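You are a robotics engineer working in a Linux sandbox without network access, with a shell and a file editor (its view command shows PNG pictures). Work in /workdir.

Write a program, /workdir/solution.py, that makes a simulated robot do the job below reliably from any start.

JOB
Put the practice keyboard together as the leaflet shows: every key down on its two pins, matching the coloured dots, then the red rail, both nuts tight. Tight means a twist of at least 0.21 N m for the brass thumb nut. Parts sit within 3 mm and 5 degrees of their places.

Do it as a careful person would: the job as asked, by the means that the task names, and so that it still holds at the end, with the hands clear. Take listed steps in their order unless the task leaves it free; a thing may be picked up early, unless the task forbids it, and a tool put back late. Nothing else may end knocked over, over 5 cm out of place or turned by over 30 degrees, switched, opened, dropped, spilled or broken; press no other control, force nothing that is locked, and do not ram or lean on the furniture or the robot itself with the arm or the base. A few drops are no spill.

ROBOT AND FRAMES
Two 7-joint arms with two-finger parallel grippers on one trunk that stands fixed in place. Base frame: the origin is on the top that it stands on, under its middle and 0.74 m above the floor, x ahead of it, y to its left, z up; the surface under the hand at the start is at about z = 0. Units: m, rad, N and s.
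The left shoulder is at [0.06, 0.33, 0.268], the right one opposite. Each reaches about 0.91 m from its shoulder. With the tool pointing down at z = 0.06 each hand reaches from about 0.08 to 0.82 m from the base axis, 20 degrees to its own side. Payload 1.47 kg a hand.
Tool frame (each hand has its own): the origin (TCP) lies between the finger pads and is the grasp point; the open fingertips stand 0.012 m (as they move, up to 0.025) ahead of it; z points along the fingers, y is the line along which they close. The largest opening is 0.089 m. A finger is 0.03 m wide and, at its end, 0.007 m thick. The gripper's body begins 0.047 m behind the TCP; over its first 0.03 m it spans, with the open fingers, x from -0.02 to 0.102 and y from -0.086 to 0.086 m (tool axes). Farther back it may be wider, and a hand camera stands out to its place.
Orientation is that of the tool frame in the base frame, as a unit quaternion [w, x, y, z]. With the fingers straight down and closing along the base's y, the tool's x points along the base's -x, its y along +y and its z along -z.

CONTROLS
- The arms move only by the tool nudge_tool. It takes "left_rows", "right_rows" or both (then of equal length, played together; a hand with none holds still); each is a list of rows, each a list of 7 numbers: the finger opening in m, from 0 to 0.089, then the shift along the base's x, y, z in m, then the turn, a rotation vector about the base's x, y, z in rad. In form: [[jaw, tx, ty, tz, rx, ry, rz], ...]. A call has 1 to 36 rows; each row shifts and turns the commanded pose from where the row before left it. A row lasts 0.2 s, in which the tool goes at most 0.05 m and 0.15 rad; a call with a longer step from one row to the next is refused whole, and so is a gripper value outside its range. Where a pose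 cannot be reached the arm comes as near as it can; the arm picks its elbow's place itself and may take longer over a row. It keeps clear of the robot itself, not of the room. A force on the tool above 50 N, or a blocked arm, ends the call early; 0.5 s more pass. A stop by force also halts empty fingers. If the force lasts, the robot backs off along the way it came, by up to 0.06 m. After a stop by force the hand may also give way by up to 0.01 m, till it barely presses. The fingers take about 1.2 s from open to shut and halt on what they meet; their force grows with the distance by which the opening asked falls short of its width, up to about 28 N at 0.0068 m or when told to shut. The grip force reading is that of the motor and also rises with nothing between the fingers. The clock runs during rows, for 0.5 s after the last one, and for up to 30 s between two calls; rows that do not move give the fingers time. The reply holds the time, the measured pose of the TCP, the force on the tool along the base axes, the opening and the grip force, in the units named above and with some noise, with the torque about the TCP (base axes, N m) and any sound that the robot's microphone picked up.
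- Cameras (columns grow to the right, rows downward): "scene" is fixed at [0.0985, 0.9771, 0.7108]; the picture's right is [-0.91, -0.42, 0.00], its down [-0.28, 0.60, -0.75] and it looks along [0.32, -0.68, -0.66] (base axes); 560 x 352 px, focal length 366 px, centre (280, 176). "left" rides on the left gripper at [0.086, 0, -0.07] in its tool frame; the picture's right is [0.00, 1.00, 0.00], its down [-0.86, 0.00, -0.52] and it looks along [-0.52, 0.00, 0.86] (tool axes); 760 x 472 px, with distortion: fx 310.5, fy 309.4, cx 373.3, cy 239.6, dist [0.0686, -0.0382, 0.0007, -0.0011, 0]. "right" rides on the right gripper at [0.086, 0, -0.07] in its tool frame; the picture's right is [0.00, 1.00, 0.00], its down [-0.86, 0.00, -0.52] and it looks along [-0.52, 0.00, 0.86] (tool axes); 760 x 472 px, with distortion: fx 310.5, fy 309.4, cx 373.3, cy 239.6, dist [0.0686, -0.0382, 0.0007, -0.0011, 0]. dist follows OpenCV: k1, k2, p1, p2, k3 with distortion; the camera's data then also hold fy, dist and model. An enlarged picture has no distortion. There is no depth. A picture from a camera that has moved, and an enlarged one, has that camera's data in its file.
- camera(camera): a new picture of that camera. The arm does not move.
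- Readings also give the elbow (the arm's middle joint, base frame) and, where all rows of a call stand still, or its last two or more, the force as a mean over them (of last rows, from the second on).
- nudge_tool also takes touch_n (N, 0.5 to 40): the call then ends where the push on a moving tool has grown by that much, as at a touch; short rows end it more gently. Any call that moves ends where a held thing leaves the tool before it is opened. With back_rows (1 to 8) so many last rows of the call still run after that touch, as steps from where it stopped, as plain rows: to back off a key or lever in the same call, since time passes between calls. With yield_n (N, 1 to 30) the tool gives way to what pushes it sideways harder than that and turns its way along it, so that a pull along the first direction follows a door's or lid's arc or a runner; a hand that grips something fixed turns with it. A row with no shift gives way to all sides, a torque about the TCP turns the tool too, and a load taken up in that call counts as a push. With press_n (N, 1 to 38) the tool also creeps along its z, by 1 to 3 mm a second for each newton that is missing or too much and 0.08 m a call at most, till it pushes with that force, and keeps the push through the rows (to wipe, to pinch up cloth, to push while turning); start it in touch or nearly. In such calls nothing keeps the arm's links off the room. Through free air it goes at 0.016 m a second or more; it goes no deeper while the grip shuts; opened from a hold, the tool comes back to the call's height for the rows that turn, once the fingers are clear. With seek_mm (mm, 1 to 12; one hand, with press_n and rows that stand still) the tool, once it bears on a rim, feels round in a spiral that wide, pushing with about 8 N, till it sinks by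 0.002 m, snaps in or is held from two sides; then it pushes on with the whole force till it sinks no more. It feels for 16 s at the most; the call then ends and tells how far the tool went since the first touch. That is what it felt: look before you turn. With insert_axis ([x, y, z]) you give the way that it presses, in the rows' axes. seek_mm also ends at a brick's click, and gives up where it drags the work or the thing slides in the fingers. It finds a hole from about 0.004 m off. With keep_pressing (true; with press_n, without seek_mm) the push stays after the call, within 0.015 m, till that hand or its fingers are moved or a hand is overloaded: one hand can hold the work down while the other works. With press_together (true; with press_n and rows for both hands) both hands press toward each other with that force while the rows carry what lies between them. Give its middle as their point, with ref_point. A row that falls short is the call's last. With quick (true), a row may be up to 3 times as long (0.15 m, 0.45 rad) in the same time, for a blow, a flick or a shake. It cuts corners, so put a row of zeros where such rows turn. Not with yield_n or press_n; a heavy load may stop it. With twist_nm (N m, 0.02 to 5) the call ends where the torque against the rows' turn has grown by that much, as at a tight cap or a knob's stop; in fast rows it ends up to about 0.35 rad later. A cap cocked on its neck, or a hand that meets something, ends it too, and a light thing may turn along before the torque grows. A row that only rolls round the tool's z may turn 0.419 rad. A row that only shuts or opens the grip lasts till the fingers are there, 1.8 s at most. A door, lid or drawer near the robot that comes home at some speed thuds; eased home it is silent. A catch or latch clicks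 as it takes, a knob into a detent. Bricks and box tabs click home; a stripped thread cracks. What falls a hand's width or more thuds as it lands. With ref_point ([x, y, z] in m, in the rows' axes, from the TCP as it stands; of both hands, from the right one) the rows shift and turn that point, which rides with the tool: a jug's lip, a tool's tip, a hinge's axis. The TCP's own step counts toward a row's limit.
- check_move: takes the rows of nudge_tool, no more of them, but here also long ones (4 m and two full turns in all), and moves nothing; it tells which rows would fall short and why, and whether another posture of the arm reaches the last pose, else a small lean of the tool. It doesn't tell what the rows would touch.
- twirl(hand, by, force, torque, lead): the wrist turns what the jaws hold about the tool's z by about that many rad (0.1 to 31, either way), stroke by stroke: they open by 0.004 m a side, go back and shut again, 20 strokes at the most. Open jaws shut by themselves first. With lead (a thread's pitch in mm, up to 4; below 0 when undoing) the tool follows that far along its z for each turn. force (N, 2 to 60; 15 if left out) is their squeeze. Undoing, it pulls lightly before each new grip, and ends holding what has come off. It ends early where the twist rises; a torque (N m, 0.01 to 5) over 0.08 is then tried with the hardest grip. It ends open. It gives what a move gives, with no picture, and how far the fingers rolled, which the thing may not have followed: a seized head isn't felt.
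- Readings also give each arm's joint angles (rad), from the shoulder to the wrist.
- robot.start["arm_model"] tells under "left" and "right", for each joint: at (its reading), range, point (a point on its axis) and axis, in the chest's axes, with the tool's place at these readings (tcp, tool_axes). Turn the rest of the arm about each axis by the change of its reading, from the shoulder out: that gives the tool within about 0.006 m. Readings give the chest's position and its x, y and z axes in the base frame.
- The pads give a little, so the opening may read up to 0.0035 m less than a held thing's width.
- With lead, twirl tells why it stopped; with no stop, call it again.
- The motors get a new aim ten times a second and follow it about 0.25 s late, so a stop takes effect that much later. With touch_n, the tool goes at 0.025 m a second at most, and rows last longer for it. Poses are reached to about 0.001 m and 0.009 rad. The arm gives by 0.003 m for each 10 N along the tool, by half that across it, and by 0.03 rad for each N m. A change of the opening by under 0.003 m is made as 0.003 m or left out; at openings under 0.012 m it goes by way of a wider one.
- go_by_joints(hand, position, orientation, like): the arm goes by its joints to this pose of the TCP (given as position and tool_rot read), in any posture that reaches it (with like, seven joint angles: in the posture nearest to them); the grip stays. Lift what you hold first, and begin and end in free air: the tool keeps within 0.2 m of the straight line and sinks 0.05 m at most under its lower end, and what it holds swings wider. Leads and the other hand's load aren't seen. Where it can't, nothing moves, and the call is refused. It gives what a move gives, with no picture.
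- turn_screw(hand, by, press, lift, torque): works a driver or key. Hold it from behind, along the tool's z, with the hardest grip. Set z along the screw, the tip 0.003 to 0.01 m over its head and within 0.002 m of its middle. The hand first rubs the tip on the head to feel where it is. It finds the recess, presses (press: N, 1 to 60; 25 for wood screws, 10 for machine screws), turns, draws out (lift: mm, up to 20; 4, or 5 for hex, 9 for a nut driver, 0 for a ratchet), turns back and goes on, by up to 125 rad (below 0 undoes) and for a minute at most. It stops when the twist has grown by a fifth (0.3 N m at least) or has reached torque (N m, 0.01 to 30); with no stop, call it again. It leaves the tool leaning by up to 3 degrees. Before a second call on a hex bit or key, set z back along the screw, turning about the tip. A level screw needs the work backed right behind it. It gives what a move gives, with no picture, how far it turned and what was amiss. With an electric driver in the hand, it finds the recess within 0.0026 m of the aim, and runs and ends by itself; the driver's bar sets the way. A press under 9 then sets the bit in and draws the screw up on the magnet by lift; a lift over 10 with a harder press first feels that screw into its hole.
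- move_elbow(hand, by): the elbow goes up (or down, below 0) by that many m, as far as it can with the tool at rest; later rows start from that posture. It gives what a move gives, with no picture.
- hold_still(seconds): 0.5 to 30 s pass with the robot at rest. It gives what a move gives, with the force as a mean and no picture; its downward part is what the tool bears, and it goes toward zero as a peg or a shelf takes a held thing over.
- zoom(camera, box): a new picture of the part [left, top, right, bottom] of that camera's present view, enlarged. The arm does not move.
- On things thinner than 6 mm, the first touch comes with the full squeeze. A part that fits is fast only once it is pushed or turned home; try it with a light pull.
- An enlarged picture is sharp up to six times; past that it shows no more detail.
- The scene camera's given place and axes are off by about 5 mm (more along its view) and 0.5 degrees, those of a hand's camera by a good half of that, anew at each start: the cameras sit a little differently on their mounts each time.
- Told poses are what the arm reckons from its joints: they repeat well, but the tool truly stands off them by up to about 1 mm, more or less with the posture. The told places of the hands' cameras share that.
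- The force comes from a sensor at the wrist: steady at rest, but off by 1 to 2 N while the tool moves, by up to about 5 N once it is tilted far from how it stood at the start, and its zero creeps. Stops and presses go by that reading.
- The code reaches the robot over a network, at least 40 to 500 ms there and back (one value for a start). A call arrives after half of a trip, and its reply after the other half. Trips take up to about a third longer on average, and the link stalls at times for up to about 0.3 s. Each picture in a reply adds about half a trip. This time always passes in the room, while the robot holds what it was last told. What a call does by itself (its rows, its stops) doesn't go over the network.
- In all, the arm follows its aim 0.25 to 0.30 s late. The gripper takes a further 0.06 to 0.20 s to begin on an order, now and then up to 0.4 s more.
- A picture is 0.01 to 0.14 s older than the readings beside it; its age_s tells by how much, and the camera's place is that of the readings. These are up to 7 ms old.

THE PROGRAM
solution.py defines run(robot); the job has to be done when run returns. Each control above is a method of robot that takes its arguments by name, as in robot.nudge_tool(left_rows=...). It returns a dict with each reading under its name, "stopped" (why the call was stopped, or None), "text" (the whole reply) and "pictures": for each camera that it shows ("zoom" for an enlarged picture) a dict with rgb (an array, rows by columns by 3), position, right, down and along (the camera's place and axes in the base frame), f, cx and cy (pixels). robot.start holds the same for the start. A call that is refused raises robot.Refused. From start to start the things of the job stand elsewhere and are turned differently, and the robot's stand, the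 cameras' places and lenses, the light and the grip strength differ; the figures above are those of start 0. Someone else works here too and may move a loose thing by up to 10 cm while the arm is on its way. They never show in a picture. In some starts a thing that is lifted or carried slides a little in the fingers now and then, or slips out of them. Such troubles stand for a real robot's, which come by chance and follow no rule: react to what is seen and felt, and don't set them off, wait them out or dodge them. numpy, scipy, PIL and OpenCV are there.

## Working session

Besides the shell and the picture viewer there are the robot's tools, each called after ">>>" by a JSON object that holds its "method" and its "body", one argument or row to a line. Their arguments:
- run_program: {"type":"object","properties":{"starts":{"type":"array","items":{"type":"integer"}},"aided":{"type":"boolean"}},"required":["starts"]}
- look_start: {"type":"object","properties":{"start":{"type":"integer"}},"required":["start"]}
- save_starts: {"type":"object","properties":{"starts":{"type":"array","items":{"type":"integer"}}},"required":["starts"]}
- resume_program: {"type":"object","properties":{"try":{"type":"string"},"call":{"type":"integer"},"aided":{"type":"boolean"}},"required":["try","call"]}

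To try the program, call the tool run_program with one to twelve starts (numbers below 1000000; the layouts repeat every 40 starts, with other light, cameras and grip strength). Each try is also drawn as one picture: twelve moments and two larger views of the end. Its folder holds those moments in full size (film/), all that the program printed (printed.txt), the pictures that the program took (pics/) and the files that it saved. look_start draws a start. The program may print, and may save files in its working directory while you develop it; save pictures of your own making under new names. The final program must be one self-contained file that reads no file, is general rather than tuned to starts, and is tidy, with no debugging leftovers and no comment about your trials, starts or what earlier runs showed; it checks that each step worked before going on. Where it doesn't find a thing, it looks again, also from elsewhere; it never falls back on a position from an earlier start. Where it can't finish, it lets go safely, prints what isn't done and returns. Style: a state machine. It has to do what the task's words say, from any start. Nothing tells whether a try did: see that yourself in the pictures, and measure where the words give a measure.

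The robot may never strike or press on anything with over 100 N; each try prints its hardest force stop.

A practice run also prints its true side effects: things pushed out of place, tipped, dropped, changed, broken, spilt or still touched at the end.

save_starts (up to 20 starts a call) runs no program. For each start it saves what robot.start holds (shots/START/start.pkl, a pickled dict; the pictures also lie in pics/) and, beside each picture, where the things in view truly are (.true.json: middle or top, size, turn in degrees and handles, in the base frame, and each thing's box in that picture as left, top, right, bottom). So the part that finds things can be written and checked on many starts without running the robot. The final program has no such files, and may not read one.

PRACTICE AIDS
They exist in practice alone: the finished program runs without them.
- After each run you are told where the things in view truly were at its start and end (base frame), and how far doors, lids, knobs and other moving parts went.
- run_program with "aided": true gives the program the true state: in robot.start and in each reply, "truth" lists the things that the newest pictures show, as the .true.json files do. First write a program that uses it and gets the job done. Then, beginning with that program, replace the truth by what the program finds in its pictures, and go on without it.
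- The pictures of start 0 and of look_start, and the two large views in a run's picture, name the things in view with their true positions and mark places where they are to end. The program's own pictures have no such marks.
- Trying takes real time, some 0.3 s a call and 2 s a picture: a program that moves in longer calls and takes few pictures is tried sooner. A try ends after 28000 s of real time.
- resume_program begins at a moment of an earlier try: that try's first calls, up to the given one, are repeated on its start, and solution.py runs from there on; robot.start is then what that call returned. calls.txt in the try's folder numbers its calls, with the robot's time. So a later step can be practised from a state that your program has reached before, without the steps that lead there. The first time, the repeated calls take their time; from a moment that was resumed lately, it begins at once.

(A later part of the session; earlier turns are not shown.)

View /workdir/v/a.png

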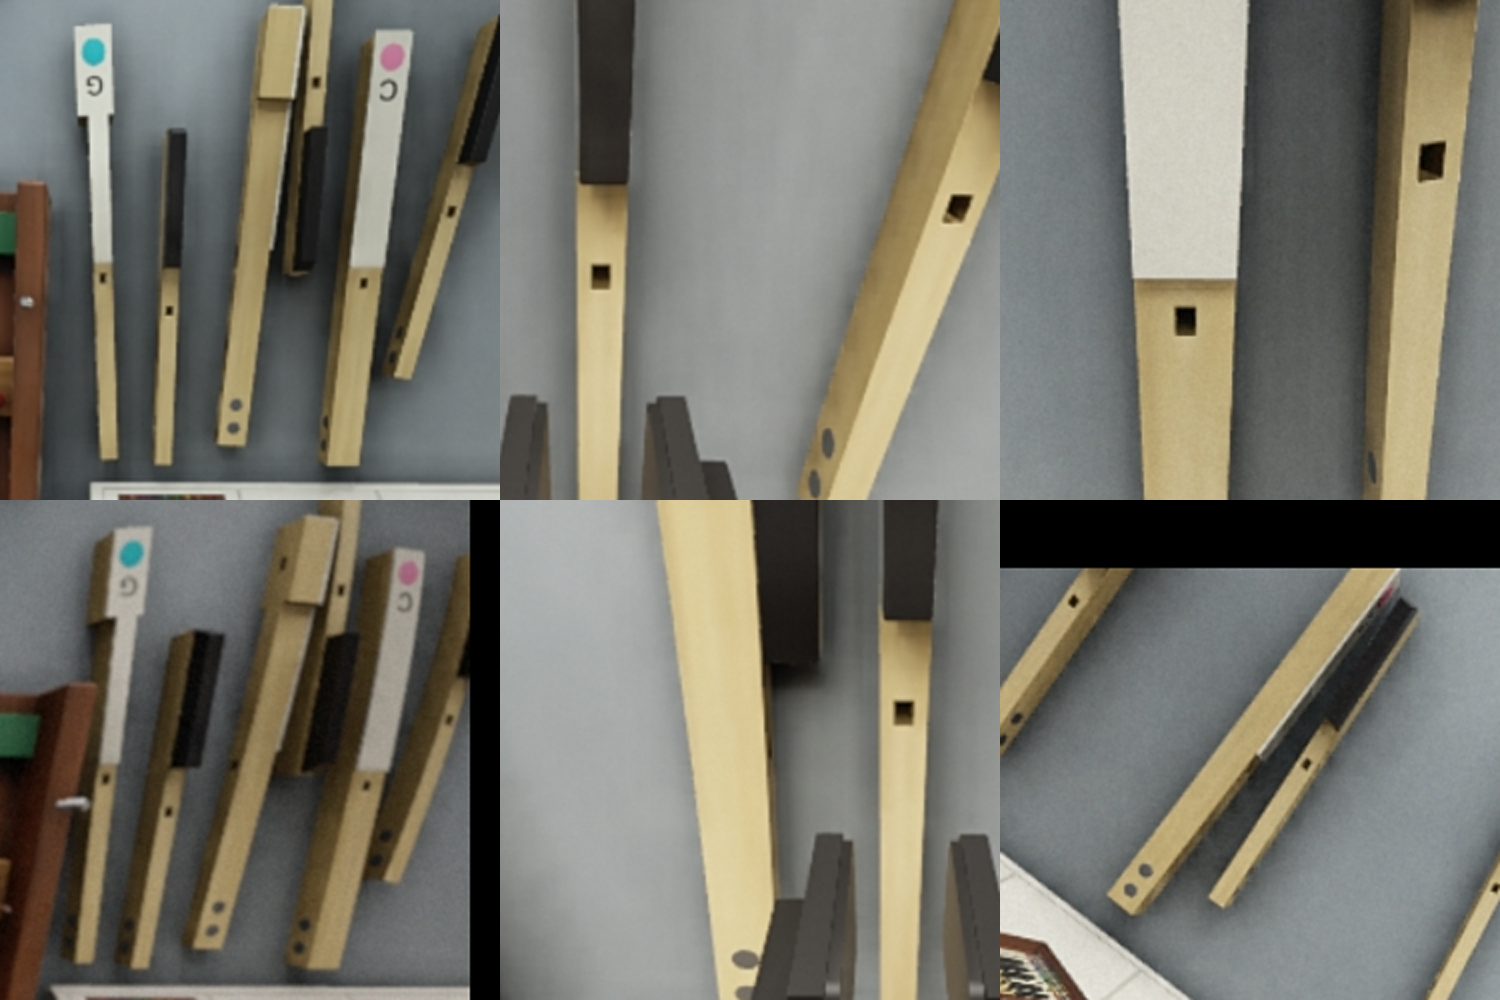

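```bash
cd /workdir; ls; wc -l src/*.py
```

```text
dev.py
geo.py
lay.py
m1.py
m2.pkl
m2.py
m3.py
m4.py
m5.py
mont.py
pics
runs
shots
solution.py
src
start0
summ.py
t1.py
t10.py
t2.py
t3.py
t4.py
t5.py
t6.py
t7.py
t8.py
t9.py
v
x_cam.py
x_key.py
x_log.py
x_nut.py
x_post.py
x_prof.py
x_reach.py
x_step.py
xdbg.py
xlib.py
   88 src/a_base.py
  213 src/b_shapes.py
  289 src/c_vision.py
  180 src/d_arm.py
  611 src/e_job.py
 1381 total
```

```bash
cd /workdir; cat src/a_base.py src/b_shapes.py
```

```text
"""Assembles the practice keyboard: white keys, black keys, stop rail, thumb nuts.

Parts are located by fitting their outlines to the hand cameras' pictures. Each
one is measured again in the fingers, in the same picture as the frame, before
it is lowered on its pins. `Assembly` at the end of the file is the state machine.
"""
import itertools
from collections import Counter
from dataclasses import dataclass
from enum import Enum, auto

import cv2
import numpy as np
from scipy.ndimage import binary_opening, distance_transform_edt, map_coordinates
from scipy.optimize import least_squares
from scipy.spatial.transform import Rotation

MM = 1e-3


# ---------------------------------------------------------------- poses

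def pose(position=(0, 0, 0), yaw=0.0, pitch=0.0, roll=0.0):
    """A 4x4 transform from a position and turns about z, then y, then x."""
    out = np.eye(4)
    out[:3, :3] = Rotation.from_euler("ZYX", [yaw, pitch, roll]).as_matrix()
    out[:3, 3] = position
    return out


def twist(six):
    """A 4x4 transform from a shift and a rotation vector."""
    out = np.eye(4)
    out[:3, :3] = Rotation.from_rotvec(six[3:6]).as_matrix()
    out[:3, 3] = six[:3]
    return out


def untwist(transform):
    return np.r_[transform[:3, 3], Rotation.from_matrix(transform[:3, :3]).as_rotvec()]


def inverse(transform):
    out = np.eye(4)
    out[:3, :3] = transform[:3, :3].T
    out[:3, 3] = -transform[:3, :3].T @ transform[:3, 3]
    return out


def apply(transform, points):
    return np.asarray(points, float) @ transform[:3, :3].T + transform[:3, 3]


def heading(transform):
    """The direction of a pose's x axis, seen from above."""
    return float(np.arctan2(transform[1, 0], transform[0, 0]))


def raised(transform, height):
    return pose((0, 0, height)) @ transform


def flat(transform):
    return pose((*transform[:2, 3], 0), heading(transform))


def apart(a, b):
    """The distance of two poses, seen from above."""
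    return np.linalg.norm(a[:2, 3] - b[:2, 3])


def wrap(angle):
    return (angle + np.pi) % (2 * np.pi) - np.pi


def unit(vectors):
    return vectors / np.maximum(np.linalg.norm(vectors, axis=-1, keepdims=True), 1e-12)


# A "hand" pose is the tool's pose with x and z reversed: z points up the fingers,
# x from the camera's side to the far side, and the fingers close along y.
TOOL_TO_HAND = np.diag([-1.0, 1.0, -1.0, 1.0])


def fingertip(opening):
    """How far the fingertips stand below the TCP at this opening."""
    return float(np.interp(opening, [0, 0.02, 0.036, 0.06, 0.089], [0.025, 0.025, 0.0245, 0.021, 0.012]))


# ---------------------------------------------------------------- the parts' shapes

# Ranges of brightness, log(red / green) and log(green / blue).
MATERIALS = {
    "white": ((105, 300), (-0.06, 0.10), (-0.05, 0.17)),
    "wood": ((55, 300), (0.02, 0.30), (0.20, 0.72)),
    "black": ((0, 62), (-0.2, 0.2), (-0.2, 0.2)),
    "table": ((40, 300), (-0.16, 0.05), (-0.16, 0.10)),
    "brass": ((45, 240), (0.10, 0.45), (0.62, 2.2)),
    "rail": ((45, 200), (0.68, 1.5), (-0.05, 0.36)),
    "green felt": ((25, 190), (-1.1, -0.36), (0.18, 0.7)),
    "red felt": ((45, 200), (0.72, 1.7), (-0.15, 0.3)),
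    "red": ((60, 200), (0.85, 1.9), (-0.1, 0.4)),
    "orange": ((80, 230), (0.30, 0.72), (0.75, 2.4)),
    "yellow": ((90, 240), (-0.05, 0.20), (0.95, 3.5)),
    "green": ((65, 210), (-1.4, -0.5), (0.55, 1.4)),
    "cyan": ((80, 240), (-2.5, -0.5), (-0.2, 0.15)),
    "blue": ((55, 210), (-0.8, -0.15), (-1.2, -0.5)),
    "purple": ((65, 230), (0.45, 1.2), (-1.4, -0.55)),
    "pink": ((110, 250), (0.22, 0.58), (-0.34, -0.05)),
    "any": ((0, 300), (-9, 9), (-9, 9)),
}
MATERIAL_NAMES = list(MATERIALS)


def with_glare(ranges):
    """A material's ranges, widened for the paler and brighter look that glare gives it."""
    (dark, bright), *tints = ranges
    return [(dark, 1.5 * bright)] + [(min(low, 0.45 * low), max(high, 0.45 * high)) for low, high in tints]


RIM_RANGES = np.array([with_glare(ranges) for ranges in MATERIALS.values()], float)
UP = (0, 0, 1)


class Shape:
    """A rigid part, given in mm: outlines of its faces, colour marks and solid boxes."""

    def __init__(self):
        self.rim = np.zeros((0, 11))    # point, tangent, face normal, material, face breadth
        self.marks = []                 # (points, face normal, material, expected or not)
        self.boxes = []                 # (low corner, high corner)
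        self.roof = np.zeros((0, 3))    # points all over the boxes' tops
        self.corners = np.zeros((0, 3))     # a few points along the boxes' edges

    def _add_rim(self, points, tangents, normal, material, breadth):
        rows = np.zeros((len(points), 11))
        rows[:, :3], rows[:, 3:6], rows[:, 6:9] = points * MM, tangents, normal
        rows[:, 9], rows[:, 10] = MATERIAL_NAMES.index(material), breadth * MM
        self.rim = np.vstack([self.rim, rows])

    def face(self, corners, material, breadth, skip=()):
        """A flat face; its corners run anticlockwise as seen from outside."""
        corners = np.array(corners, float)
        following = np.roll(corners, -1, 0)
        normal = unit(np.cross(corners, following).sum(0))
        for side, (a, b) in enumerate(zip(corners, following)):
            length = np.linalg.norm(b - a)
            if length < 3 or side in skip:
                continue
            count = int(max(3, length / 5))
            margin = min(0.35, 2.5 / length)
            share = np.linspace(margin, 1 - margin, count)[:, None]
            self._add_rim(a + share * (b - a), unit(b - a), normal, material, breadth)

    def top(self, x0, x1, y0, y1, z, material, skip=()):
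        corners = [(x0, y0, z), (x1, y0, z), (x1, y1, z), (x0, y1, z)]
        self.face(corners, material, min(x1 - x0, y1 - y0), skip)

    def flank(self, x0, x1, y, z0, z1, side, material):
        """An upright face that looks along +y (side 1) or -y (side -1)."""
        corners = [(x0, y, z0), (x0, y, z1), (x1, y, z1), (x1, y, z0)]
        self.face(corners[::side], material, z1 - z0)

    def disc(self, x, y, z, radius, material, count=16):
        angle = np.arange(count) * 2 * np.pi / count
        ring = np.c_[np.cos(angle), np.sin(angle), 0 * angle]
        self._add_rim((x, y, z) + radius * ring, np.cross(UP, ring), UP, material, 2 * radius)

    def mark(self, points, material, expected=True, normal=UP):
        points = np.array(points, float).reshape(-1, 3) * MM
        self.marks.append((points, np.array(normal, float), material, expected))

    def box(self, x0, x1, y0, y1, z0, z1):
        self.boxes.append((np.array([x0, y0, z0]) * MM, np.array([x1, y1, z1]) * MM))
        xs, ys = (np.linspace(a, b, int((b - a) / 4) + 2) for a, b in ((x0, x1), (y0, y1)))
        self.roof = np.vstack([self.roof, np.array(grid(xs, ys, z1)) * MM])
        self.corners = np.vstack([self.corners, np.array(grid(np.linspace(x0, x1, 5), (y0, y1), (z0, z1))) * MM])


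def grid(xs, ys, zs):
    return list(itertools.product(np.atleast_1d(xs), np.atleast_1d(ys), np.atleast_1d(zs)))


def ring(radius, z, count=8, centre=(0, 0)):
    angle = np.arange(count) * 2 * np.pi / count
    return np.c_[centre[0] + radius * np.cos(angle), centre[1] + radius * np.sin(angle), np.full(count, z)]


# The frame, in mm: x from its front to its back, y to the left, z up from the table.
NOTES = ["C", "D", "E", "F", "G", "A", "B", "top C"]
COLOURS = ["red", "orange", "yellow", "green", "cyan", "blue", "purple", "pink"]
HEAD_Y = 82.25 - 23.5 * np.arange(8)
LANE_Y = np.r_[94 - 14.1 * (np.arange(5) + 0.5), 23.5 - 94 / 7 * (np.arange(7) + 0.5), -82.25]
WHITE_Y, BLACK_Y = LANE_Y[[0, 2, 4, 5, 7, 9, 11, 12]], LANE_Y[[1, 3, 6, 8, 10]]
WHITE_WIDTH = [12.9] * 3 + [12.23] * 4 + [22.3]
BLACK_WIDTH = 11.8
DOTS_X, WHITE_FRONT_X, BLACK_FRONT_X, WHITE_PIN_X, BLACK_PIN_X = -139.6, -104.2, -58.2, 16.9, 33.9
FELT_Z, PIN_TIP_Z, CHEEK_Z = 30.0, 61.5, 57.0
STUD_X, STUD_Y, STUD_TIP_Z = 82.0, 105.0, 83.0


def dots_shape():
    """The row of coloured dots, which stays in sight when the keys are in."""
    shape = Shape()
    for y, colour in zip(HEAD_Y, COLOURS):
        shape.disc(DOTS_X, y, 35.3, 6.5, colour)
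        shape.mark(ring(2.5, 35.3, 4, (DOTS_X, y)), colour)
    shape.mark(grid(DOTS_X, HEAD_Y[1:] + 11.75, 35), "white", expected=False)
    return shape


def frame_shape():
    shape = dots_shape()
    for x, ys in ((WHITE_FRONT_X, HEAD_Y), (BLACK_FRONT_X, BLACK_Y)):
        for y in ys:
            shape.disc(x, y, 19.3, 8.8, "green felt", 12)
    for x, ys in ((WHITE_PIN_X, WHITE_Y), (BLACK_PIN_X, BLACK_Y)):
        for y in ys:
            shape.disc(x, y, 29.5, 5.1, "red felt", 8)
    shape.box(-147, -132, -96, 96, 0, 35)
    shape.box(114, 136, -96, 96, 0, FELT_Z)
    for y in (-STUD_Y, STUD_Y):
        shape.box(STUD_X - 3, STUD_X + 3, y - 3, y + 3, CHEEK_Z, STUD_TIP_Z)
    for y0, y1 in ((96, 113), (-113, -96)):
        shape.box(-150, -60, y0, y1, 0, 46)
        shape.box(-60, 150, y0, y1, 0, CHEEK_Z)
    return shape


def key_tail(shape, x0, x1, half):
    """The bare wooden tail with the balance slot, which is a key's origin."""
    shape.top(x0, x1 - 0.3, 0.15 - half, half - 0.15, 20, "wood", skip=(3,))
    shape.top(-3.3, 3.3, -2.3, 2.3, 20, "any")
    shape.mark(grid(np.linspace(10, x1 - 5, 8), (-2.5, 2.5), 20), "wood")
    shape.mark(grid(x1 + 16, 0, 20), "wood", expected=False)
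    shape.box(x0, x1, -half, half, 0, 20)


def white_key_shape(index):
    shape = Shape()
    half, mid = WHITE_WIDTH[index] / 2, HEAD_Y[index] - WHITE_Y[index]
    low, high = mid - 11.15, mid + 11.15
    outline = [(-145, low), (-97, low), (-97, -half), (-10, -half), (-10, half), (-97, half), (-97, high), (-145, high)]
    shape.face([(x, y, 22) for x, y in outline], "white", 2 * half)
    shape.disc(-131, mid, 22, 7.3, COLOURS[index])
    shape.mark(ring(3, 22, 4, (-131, mid)), COLOURS[index])
    shape.mark(grid(np.linspace(-92, -15, 6), (3.5 - half, half - 3.5), 22), "white")
    key_tail(shape, -10, 125, half)
    for side, y in ((1, high), (-1, low)):
        shape.flank(-97, 125, side * half, 0, 20, side, "wood")
        shape.flank(-145, -97, y, 0, 20, side, "wood")
    shape.box(-145, -97, low, high, 0, 22)
    shape.box(-97, -10, -half, half, 0, 22)
    return shape


def black_key_shape():
    shape = Shape()
    half, crown = BLACK_WIDTH / 2, 5
    shape.top(-106, -27, -crown, crown, 34, "black")
    shape.mark(grid(np.linspace(-101, -32, 6), (-2, 2), 34), "black")
    key_tail(shape, -27, 108, half)
    for side in (1, -1):
        slope = [(-111, side * crown, 20), (-106, side * crown, 34), (-27, side * crown, 34), (-27, side * crown, 20)]
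        shape.face(slope[::side], "black", 14)
        shape.flank(-111, 108, side * half, 0, 20, side, "wood")
    shape.box(-111, -27, -half, half, 0, 20)
    shape.box(-107, -27, -crown, crown, 20, 34)
    return shape


def rail_shape():
    shape = Shape()
    shape.top(-113, 113, -11, 11, 14, "rail")
    shape.mark(grid(np.linspace(-95, 95, 9), (-7, 7), 14), "rail")
    for end in (-1, 1):
        shape.mark(grid(109 * end, (-7, 7), 14), "rail")
    shape.mark(grid((-122, 122), 0, 14), "rail", expected=False)
    shape.mark(grid((-60, 0, 60), (-26, 26), 14), "rail", expected=False)
    for side in (1, -1):
        shape.disc(side * STUD_Y, 0, 14, 3.7, "any")
        shape.flank(-113, 113, side * 11, 0, 14, side, "rail")
    shape.box(-113, 113, -11, 11, 0, 14)
    return shape


def nut_shape():
    shape = Shape()
    shape.disc(0, 0, 16, 13.7, "brass", 32)
    shape.disc(0, 0, 16, 3.1, "any", 12)
    shape.mark(ring(9, 16), "brass")
    shape.mark(ring(27, 16), "brass", expected=False)
    shape.mark([(0, 0, 16)], "brass", expected=False)
    for long, short in ((13, 6), (10, 10), (6, 13)):
        shape.box(-long, long, -short, short, 0, 16)
    return shape


SHAPES = {note: white_key_shape(i) for i, note in enumerate(NOTES)}
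SHAPES.update(black=black_key_shape(), rail=rail_shape(), nut=nut_shape(), frame=frame_shape(), dots=dots_shape())
```

```bash
cd /workdir; cat src/c_vision.py
```

```text
# ---------------------------------------------------------------- seeing

def colour_features(rgb):
    rgb = rgb + 4
    return np.stack([rgb.mean(-1), np.log(rgb[..., 0] / rgb[..., 1]), np.log(rgb[..., 1] / rgb[..., 2])], -1)


def likeness(features, ranges):
    """1 for colours within a material's ranges, fading to 0 outside them."""
    excess = np.maximum(np.maximum(ranges[..., 0] - features, features - ranges[..., 1]), 0)
    return np.exp(-((excess / (18, 0.07, 0.07)) ** 2).sum(-1))


def hidden(points, eye, boxes):
    """Which points have one of the boxes between themselves and the eye."""
    out = np.zeros(len(points), bool)
    ray = eye - points
    ray[np.abs(ray) < 1e-9] = 1e-9
    for low, high in boxes:
        a, b = (low + 0.3 * MM - points) / ray, (high - 0.3 * MM - points) / ray
        enter, leave = np.minimum(a, b).max(1), np.maximum(a, b).min(1)
        out |= (enter < leave) & (leave > 0) & (enter < 1)
    return out


class View:
    """One picture of a hand camera."""

    def __init__(self, picture, hand, opening, mount_error):
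        self.hand = hand
        self.rgb = cv2.GaussianBlur(np.asarray(picture["rgb"], np.float32), (0, 0), 0.6)
        self.focal = np.array([picture["f"], picture.get("fy", picture["f"])], float)
        self.centre = np.array([picture["cx"], picture["cy"]], float)
        self.distortion = np.array(picture.get("dist", np.zeros(5)), float)
        self.told = np.eye(4)
        axes = np.array([picture["right"], picture["down"], picture["along"]], float).T
        self.told[:3, :3] = Rotation.from_matrix(axes).as_matrix()
        self.told[:3, 3] = picture["position"]
        self.camera = self.told @ twist(mount_error)
        self.clear = self._clear_of_fingers(opening)
        self._likeness = {}

    def pixels(self, points):
        """Where points, given in the camera's frame, lie in the picture."""
        depth = np.maximum(points[..., 2], 1e-3)
        x, y = np.clip(points[..., 0] / depth, -1.7, 1.7), np.clip(points[..., 1] / depth, -1.1, 1.1)
        k1, k2, p1, p2, k3 = self.distortion
        r2 = np.minimum(x * x + y * y, 2.6)
        gain = 1 + r2 * (k1 + r2 * (k2 + r2 * k3))
        bent = np.stack([x * gain + 2 * p1 * x * y + p2 * (r2 + 2 * x * x),
                         y * gain + p1 * (r2 + 2 * y * y) + 2 * p2 * x * y], -1)
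        return bent * self.focal + self.centre

    def _clear_of_fingers(self, opening):
        clear = np.ones(self.rgb.shape[:2], np.uint8)
        to_camera = inverse(self.camera) @ self.hand
        inner, tip = opening / 2 / MM, -fingertip(opening) / MM
        finger = grid((-17, 17), (inner + 0.5, inner + 10), tip - 2) + grid((-17, 17), (inner + 0.5, inner + 18), 25)
        link = grid((-19, 19), (inner + 2, inner + 25), 12) + grid((-19, 19), (min(inner + 2, 22), 62), 50)
        for side, corners in itertools.product((1, -1), (finger, link)):
            outline = self.pixels(apply(to_camera, np.array(corners) * (MM, side * MM, MM)))
            cv2.fillConvexPoly(clear, cv2.convexHull(outline.astype(np.int32)), 0)
        clear[:3], clear[-3:], clear[:, :3], clear[:, -3:] = 0, 0, 0, 0
        return clear.astype(bool)

    def _cells(self, pixels):
        rows, columns = self.clear.shape
        return (np.clip(np.rint(pixels[..., 1]).astype(int), 0, rows - 1),
                np.clip(np.rint(pixels[..., 0]).astype(int), 0, columns - 1))

    def shows(self, pixels):
        return self.clear[self._cells(pixels)]

    def colours(self, pixels):
        where = [pixels[..., 1], pixels[..., 0]]
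        return np.stack([map_coordinates(self.rgb[..., k], where, order=1, mode="nearest") for k in range(3)], -1)

    def material(self, name, points, glare=False):
        """For points in the base frame: their likeness to a material, and whether they are in view."""
        if (name, glare) not in self._likeness:
            ranges = np.array(with_glare(MATERIALS[name]) if glare else MATERIALS[name], np.float32)
            self._likeness[name, glare] = likeness(colour_features(self.rgb), ranges)
        cells = self._cells(self.pixels(apply(inverse(self.camera), points)))
        return self._likeness[name, glare][cells], self.clear[cells]


def edge_candidates(view, shape, relative, reach, screens):
    """Looks across a shape's outlines for colour steps.

    `relative` takes the shape into the camera's frame; `screens` are (shape, pose in the
    camera's frame) of things that may hide it. Returns the visible rim rows, their pixels
    and outward directions, and for each the three best steps' offsets and strengths.
    """
    rim, eye = shape.rim, inverse(relative)[:3, 3]
    rim = rim[(unit(eye - rim[:, :3]) * rim[:, 6:9]).sum(1) > 0.1]
    rim = rim[~hidden(rim[:, :3], eye, shape.boxes)]
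    for screen, where in screens:
        to_screen = inverse(where)
        rim = rim[~hidden(apply(to_screen @ relative, rim[:, :3]), to_screen[:3, 3], screen.boxes)]
    points = apply(relative, rim[:, :3])
    at = view.pixels(points)
    along = view.pixels(apply(relative, rim[:, :3] + MM * rim[:, 3:6])) - at
    inward = view.pixels(apply(relative, rim[:, :3] + MM * np.cross(rim[:, 6:9], rim[:, 3:6]))) - at
    across = unit(along)[:, ::-1] * (1, -1)
    depth = (inward * across).sum(1)
    across *= -np.sign(depth)[:, None]
    keep = view.shows(at) & view.shows(at + 2 * across) & (np.abs(depth) * rim[:, 10] / MM > 2.4)
    rim, at, along, across, points = rim[keep], at[keep], along[keep], across[keep], points[keep]
    if not len(rim):
        return rim, at, across, np.zeros((0, 3)), np.zeros((0, 3))

    limit = np.maximum(reach * view.focal[0] / points[:, 2], 1.5)
    offsets = np.arange(-int(2 * limit.max()) - 6, int(2 * limit.max()) + 7) / 2
    line = at[:, None] + offsets[:, None] * across[:, None]
    profile = np.mean([view.colours(line + shift * along[:, None]) for shift in (-0.6, 0, 0.6)], 0)
    step = np.linalg.norm(profile[:, 6:-2] - profile[:, 2:-6], axis=-1)
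    level = (profile[:, 6:-2] + profile[:, 2:-6]).mean(-1) / 2 + 25
    inside = likeness(colour_features(profile[:, :-8]), RIM_RANGES[rim[:, 9].astype(int)][:, None])
    before, here, after = step[:, :-2], step[:, 1:-1], step[:, 2:]
    place = offsets[5:-5] + 0.25 * (before - after) / np.minimum(before - 2 * here + after, -1e-6)
    strength = np.clip((here / level[:, 1:-1] - 0.06) / 0.3, 0, 1) * (0.1 + 0.9 * inside[:, 1:-1])
    strength *= (here >= before) & (here > after) & (np.abs(place) <= limit[:, None])
    best = np.argsort(-strength, 1)[:, :3]
    return rim, at, across, np.take_along_axis(place, best, 1), np.take_along_axis(strength, best, 1)


def align(views, shape, relatives, spread, reach, screens=()):
    """Finds the parameters that lay a shape's outlines on the pictures' edges.

    `relatives(parameters)` gives the shape's pose in each view's camera frame, and `spread`
    how far each parameter is expected to lie from zero. Blur and shadow may swell each
    material's outline a little. Returns the parameters, the share of the upper outlines
    that met an edge, and how many such points were in view.
    """
    size, materials = len(spread), np.unique(shape.rim[:, 9])
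    spread = np.r_[spread, np.full(len(materials), 0.25 * MM)]
    values, share, count = np.zeros(len(spread)), 0.0, 0
    for window in (reach, 0.6 * reach, min(0.35 * reach, 1.5 * MM), 1.0 * MM):
        values[size:] = 0
        now = relatives(values[:size])
        nudged = [relatives(values[:size] + 1e-5 * axis) for axis in np.eye(size)]
        found = []
        for k, view in enumerate(views):
            others = [(screen, inverse(view.camera) @ where) for screen, where in screens]
            rim, at, across, place, strength = edge_candidates(view, shape, now[k], window, others)
            slopes = [((view.pixels(apply(other[k], rim[:, :3])) - at) * across).sum(1) / 1e-5 for other in nudged]
            scale = view.focal[0] / apply(now[k], rim[:, :3])[:, 2]
            slopes += [scale * (rim[:, 9] == material) for material in materials]
            upper = rim[:, 6:9] @ (view.camera @ now[k])[2, :3] > 0.6
            found.append((np.array(slopes).T, place, strength, scale, upper))
        slopes, place, strength, scale, upper = (np.concatenate(column) for column in zip(*found))
        if upper.sum() < 8:
            return values[:size], 0.0, 0
        change = np.zeros(len(spread))
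        for narrowing in (0.7, 0.7, 0.55, 0.45, 0.35, 0.35):
            width = np.maximum(narrowing * window * scale, 0.55)[:, None]
            miss = place - (slopes @ change)[:, None]
            vote = strength * np.exp(-0.5 * (miss / width) ** 2)
            vote /= vote.sum(1, keepdims=True) + 0.15
            vote *= np.where(upper, 1.0, 0.3)[:, None]
            normal = (slopes.T * vote.sum(1)) @ slopes + np.diag(spread ** -2.0)
            change = np.linalg.solve(normal, slopes.T @ (vote * place).sum(1) - values / spread ** 2)
        values = values + change
        near = np.abs(place - (slopes @ change)[:, None]) < np.maximum(0.45 * MM * scale, 0.9)[:, None]
        share, count = float((near & (strength > 0.2)).any(1)[upper].mean()), int(upper.sum())
    return values[:size], share, count


@dataclass(eq=False)
class Sighting:
    kind: str
    pose: np.ndarray
    share: float = 0.0      # of the outline points in view, those that met an edge
    count: int = 0          # outline points in view
    colour: float = 0.0     # how well the colour marks agree

    @property
    def merit(self):
        return self.share * self.colour * self.count


LYING = (0.01, 0.01, 0.0003, 0.002, 0.002, 0.08)    # spread of a thing flat on the table


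def colour_match(view, shape, poses, least_shown, glare=False):
    """How well a shape's colour marks agree with the picture, for each of many poses."""
    score, shown, total = np.ones(len(poses)), 0, 0
    for points, normal, material, expected in shape.marks:
        if poses[0][2, :3] @ normal < 0.6:
            continue
        placed = np.einsum("nij,pj->npi", poses[:, :3, :3], points) + poses[:, None, :3, 3]
        like, seen = view.material(material, placed, glare and expected)
        agreement = (((like if expected else 1 - like) * seen).sum(1) + 0.07) / (seen.sum(1) + 0.1)
        score *= agreement if expected else 0.4 + 0.6 * agreement
        if expected:
            shown, total = shown + seen.sum(1), total + len(points)
    return score * (shown >= least_shown * total)


def refit(view, kind, guess, spread=LYING, reach=4 * MM, screens=(), glare=True):
    """Fits a part, starting from a guess of its pose in the base frame."""
    shape, start = SHAPES[kind], inverse(view.camera) @ guess
    values, share, count = align([view], shape, lambda six: [start @ twist(six)], spread, reach, screens)
    fitted = guess @ twist(values)
    return Sighting(kind, fitted, share, count, colour_match(view, shape, fitted[None], 0.3, glare)[0])


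def search(view, kind, guess, offsets, spread, screens=(), enough=0.8):
    """Fits a part from a guess, and from guesses beside it if that does not fit well."""
    best = refit(view, kind, guess, spread, screens=screens)
    if best.share < enough:
        tries = [refit(view, kind, guess @ offset, spread, screens=screens) for offset in offsets]
        other = max(tries, key=lambda seen: seen.share * (seen.count > 0.6 * best.count))
        other = refit(view, kind, other.pose, spread, screens=screens)
        best = other if other.share > best.share + 0.1 else best
    return best


def rough_poses(view, kind, centre, radius, resting, most):
    """The best few poses, by colour alone, of a part that lies within `radius` of `centre`."""
    shape = SHAPES[kind]
    marks = [m for m in shape.marks if m[3] and resting[2, :3] @ m[1] > 0.6]
    points, _, material, _ = marks[0]
    anchor = apply(resting, points.mean(0))
    steps = np.arange(-radius, radius, 2.5 * MM)
    cells = np.stack(np.meshgrid(centre[0] + steps, centre[1] + steps, anchor[2]), -1)[:, :, 0]
    like, seen = view.material(material, cells)
    like = cv2.blur((like * seen).astype(np.float32), (3, 3))
    cells = cells[like > 0.62]
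    yaws = np.arange(0, 2 * np.pi, 0.03) if kind != "nut" else np.zeros(1)
    turns = np.array([pose(yaw=yaw) @ pose(-anchor) @ resting for yaw in yaws])
    probes = [(apply(resting, p[k]) - anchor, m) for p, _, m, _ in marks[::-1] for k in (-1, 0, len(p) // 2)][:7]
    cell, turn = (index.ravel() for index in np.indices((len(cells), len(yaws))))
    misses = np.zeros(len(cell))
    for offset, name in probes:
        turned = np.c_[offset[0] * np.cos(yaws) - offset[1] * np.sin(yaws),
                       offset[0] * np.sin(yaws) + offset[1] * np.cos(yaws), np.full(len(yaws), offset[2])]
        like, seen = view.material(name, cells[cell] + turned[turn])
        misses += np.where(seen, 1 - like, 0.3)
        cell, turn, misses = cell[misses < 1.3], turn[misses < 1.3], misses[misses < 1.3]
    best = np.argsort(misses)[:60000]
    poses = turns[turn[best]]
    if not len(poses):
        return []
    poses[:, :3, 3] += cells[cell[best]]
    scores, out = colour_match(view, shape, poses, 0.7), []
    while len(out) < most and scores.max() > 0.3:
        out.append(poses[scores.argmax()])
        apart = apply(inverse(out[-1]), poses[:, :3, 3])
        parallel = poses[:, :3, 0] @ out[-1][:3, 0] > 0.9
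        scores[parallel & (np.abs(apart[:, 0]) < 0.03) & (np.linalg.norm(apart[:, 1:], axis=1) < 0.012)] = 0
    return out


def detect(view, kind, centre=None, radius=0.5):
    """All parts of one kind that the picture shows lying on the table, the surest first."""
    centre = view.camera[:2, 3] if centre is None else centre
    most = {"black": 14, "nut": 8}.get(kind, 4)
    out = []
    for guess in rough_poses(view, kind, centre, radius, np.eye(4), most):
        seen = refit(view, kind, guess, reach=7 * MM, glare=False)
        out.append(refit(view, kind, flat(seen.pose), reach=3 * MM, glare=False))
    return sorted(out, key=lambda seen: -seen.merit)


def find_mount_error(views, frames, screens):
    """How a camera truly sits on its hand, from the frame's pose as each of its views showed it.

    Returns that error, the frame's pose, and the share of its outlines that then fit.
    """
    shape = SHAPES["frame"]
    spread = np.array([0.003] * 3 + [0.006] * 3 + [0.01, 0.01, 0.0005, 0.001, 0.001, 0.03])
    points = shape.rim[::20, :3]
    shown = [view.pixels(apply(inverse(view.camera) @ frame, points)) for view, frame in zip(views, frames)]

    def relatives(values):
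        return [inverse(view.told @ twist(values[:6])) @ flat(frames[0]) @ twist(values[6:]) for view in views]

    def misses(values):
        off = [(view.pixels(apply(relative, points)) - at)[view.shows(at)].ravel()
               for view, relative, at in zip(views, relatives(values), shown)]
        return np.concatenate([*off, values / spread])

    rough = least_squares(misses, np.zeros(12), x_scale=spread, loss="soft_l1").x
    change, share, _ = align(views, shape, lambda values: relatives(rough + values), spread, 3 * MM, screens)
    values = rough + change
    return values[:6], flat(frames[0]) @ twist(values[6:]), share
```

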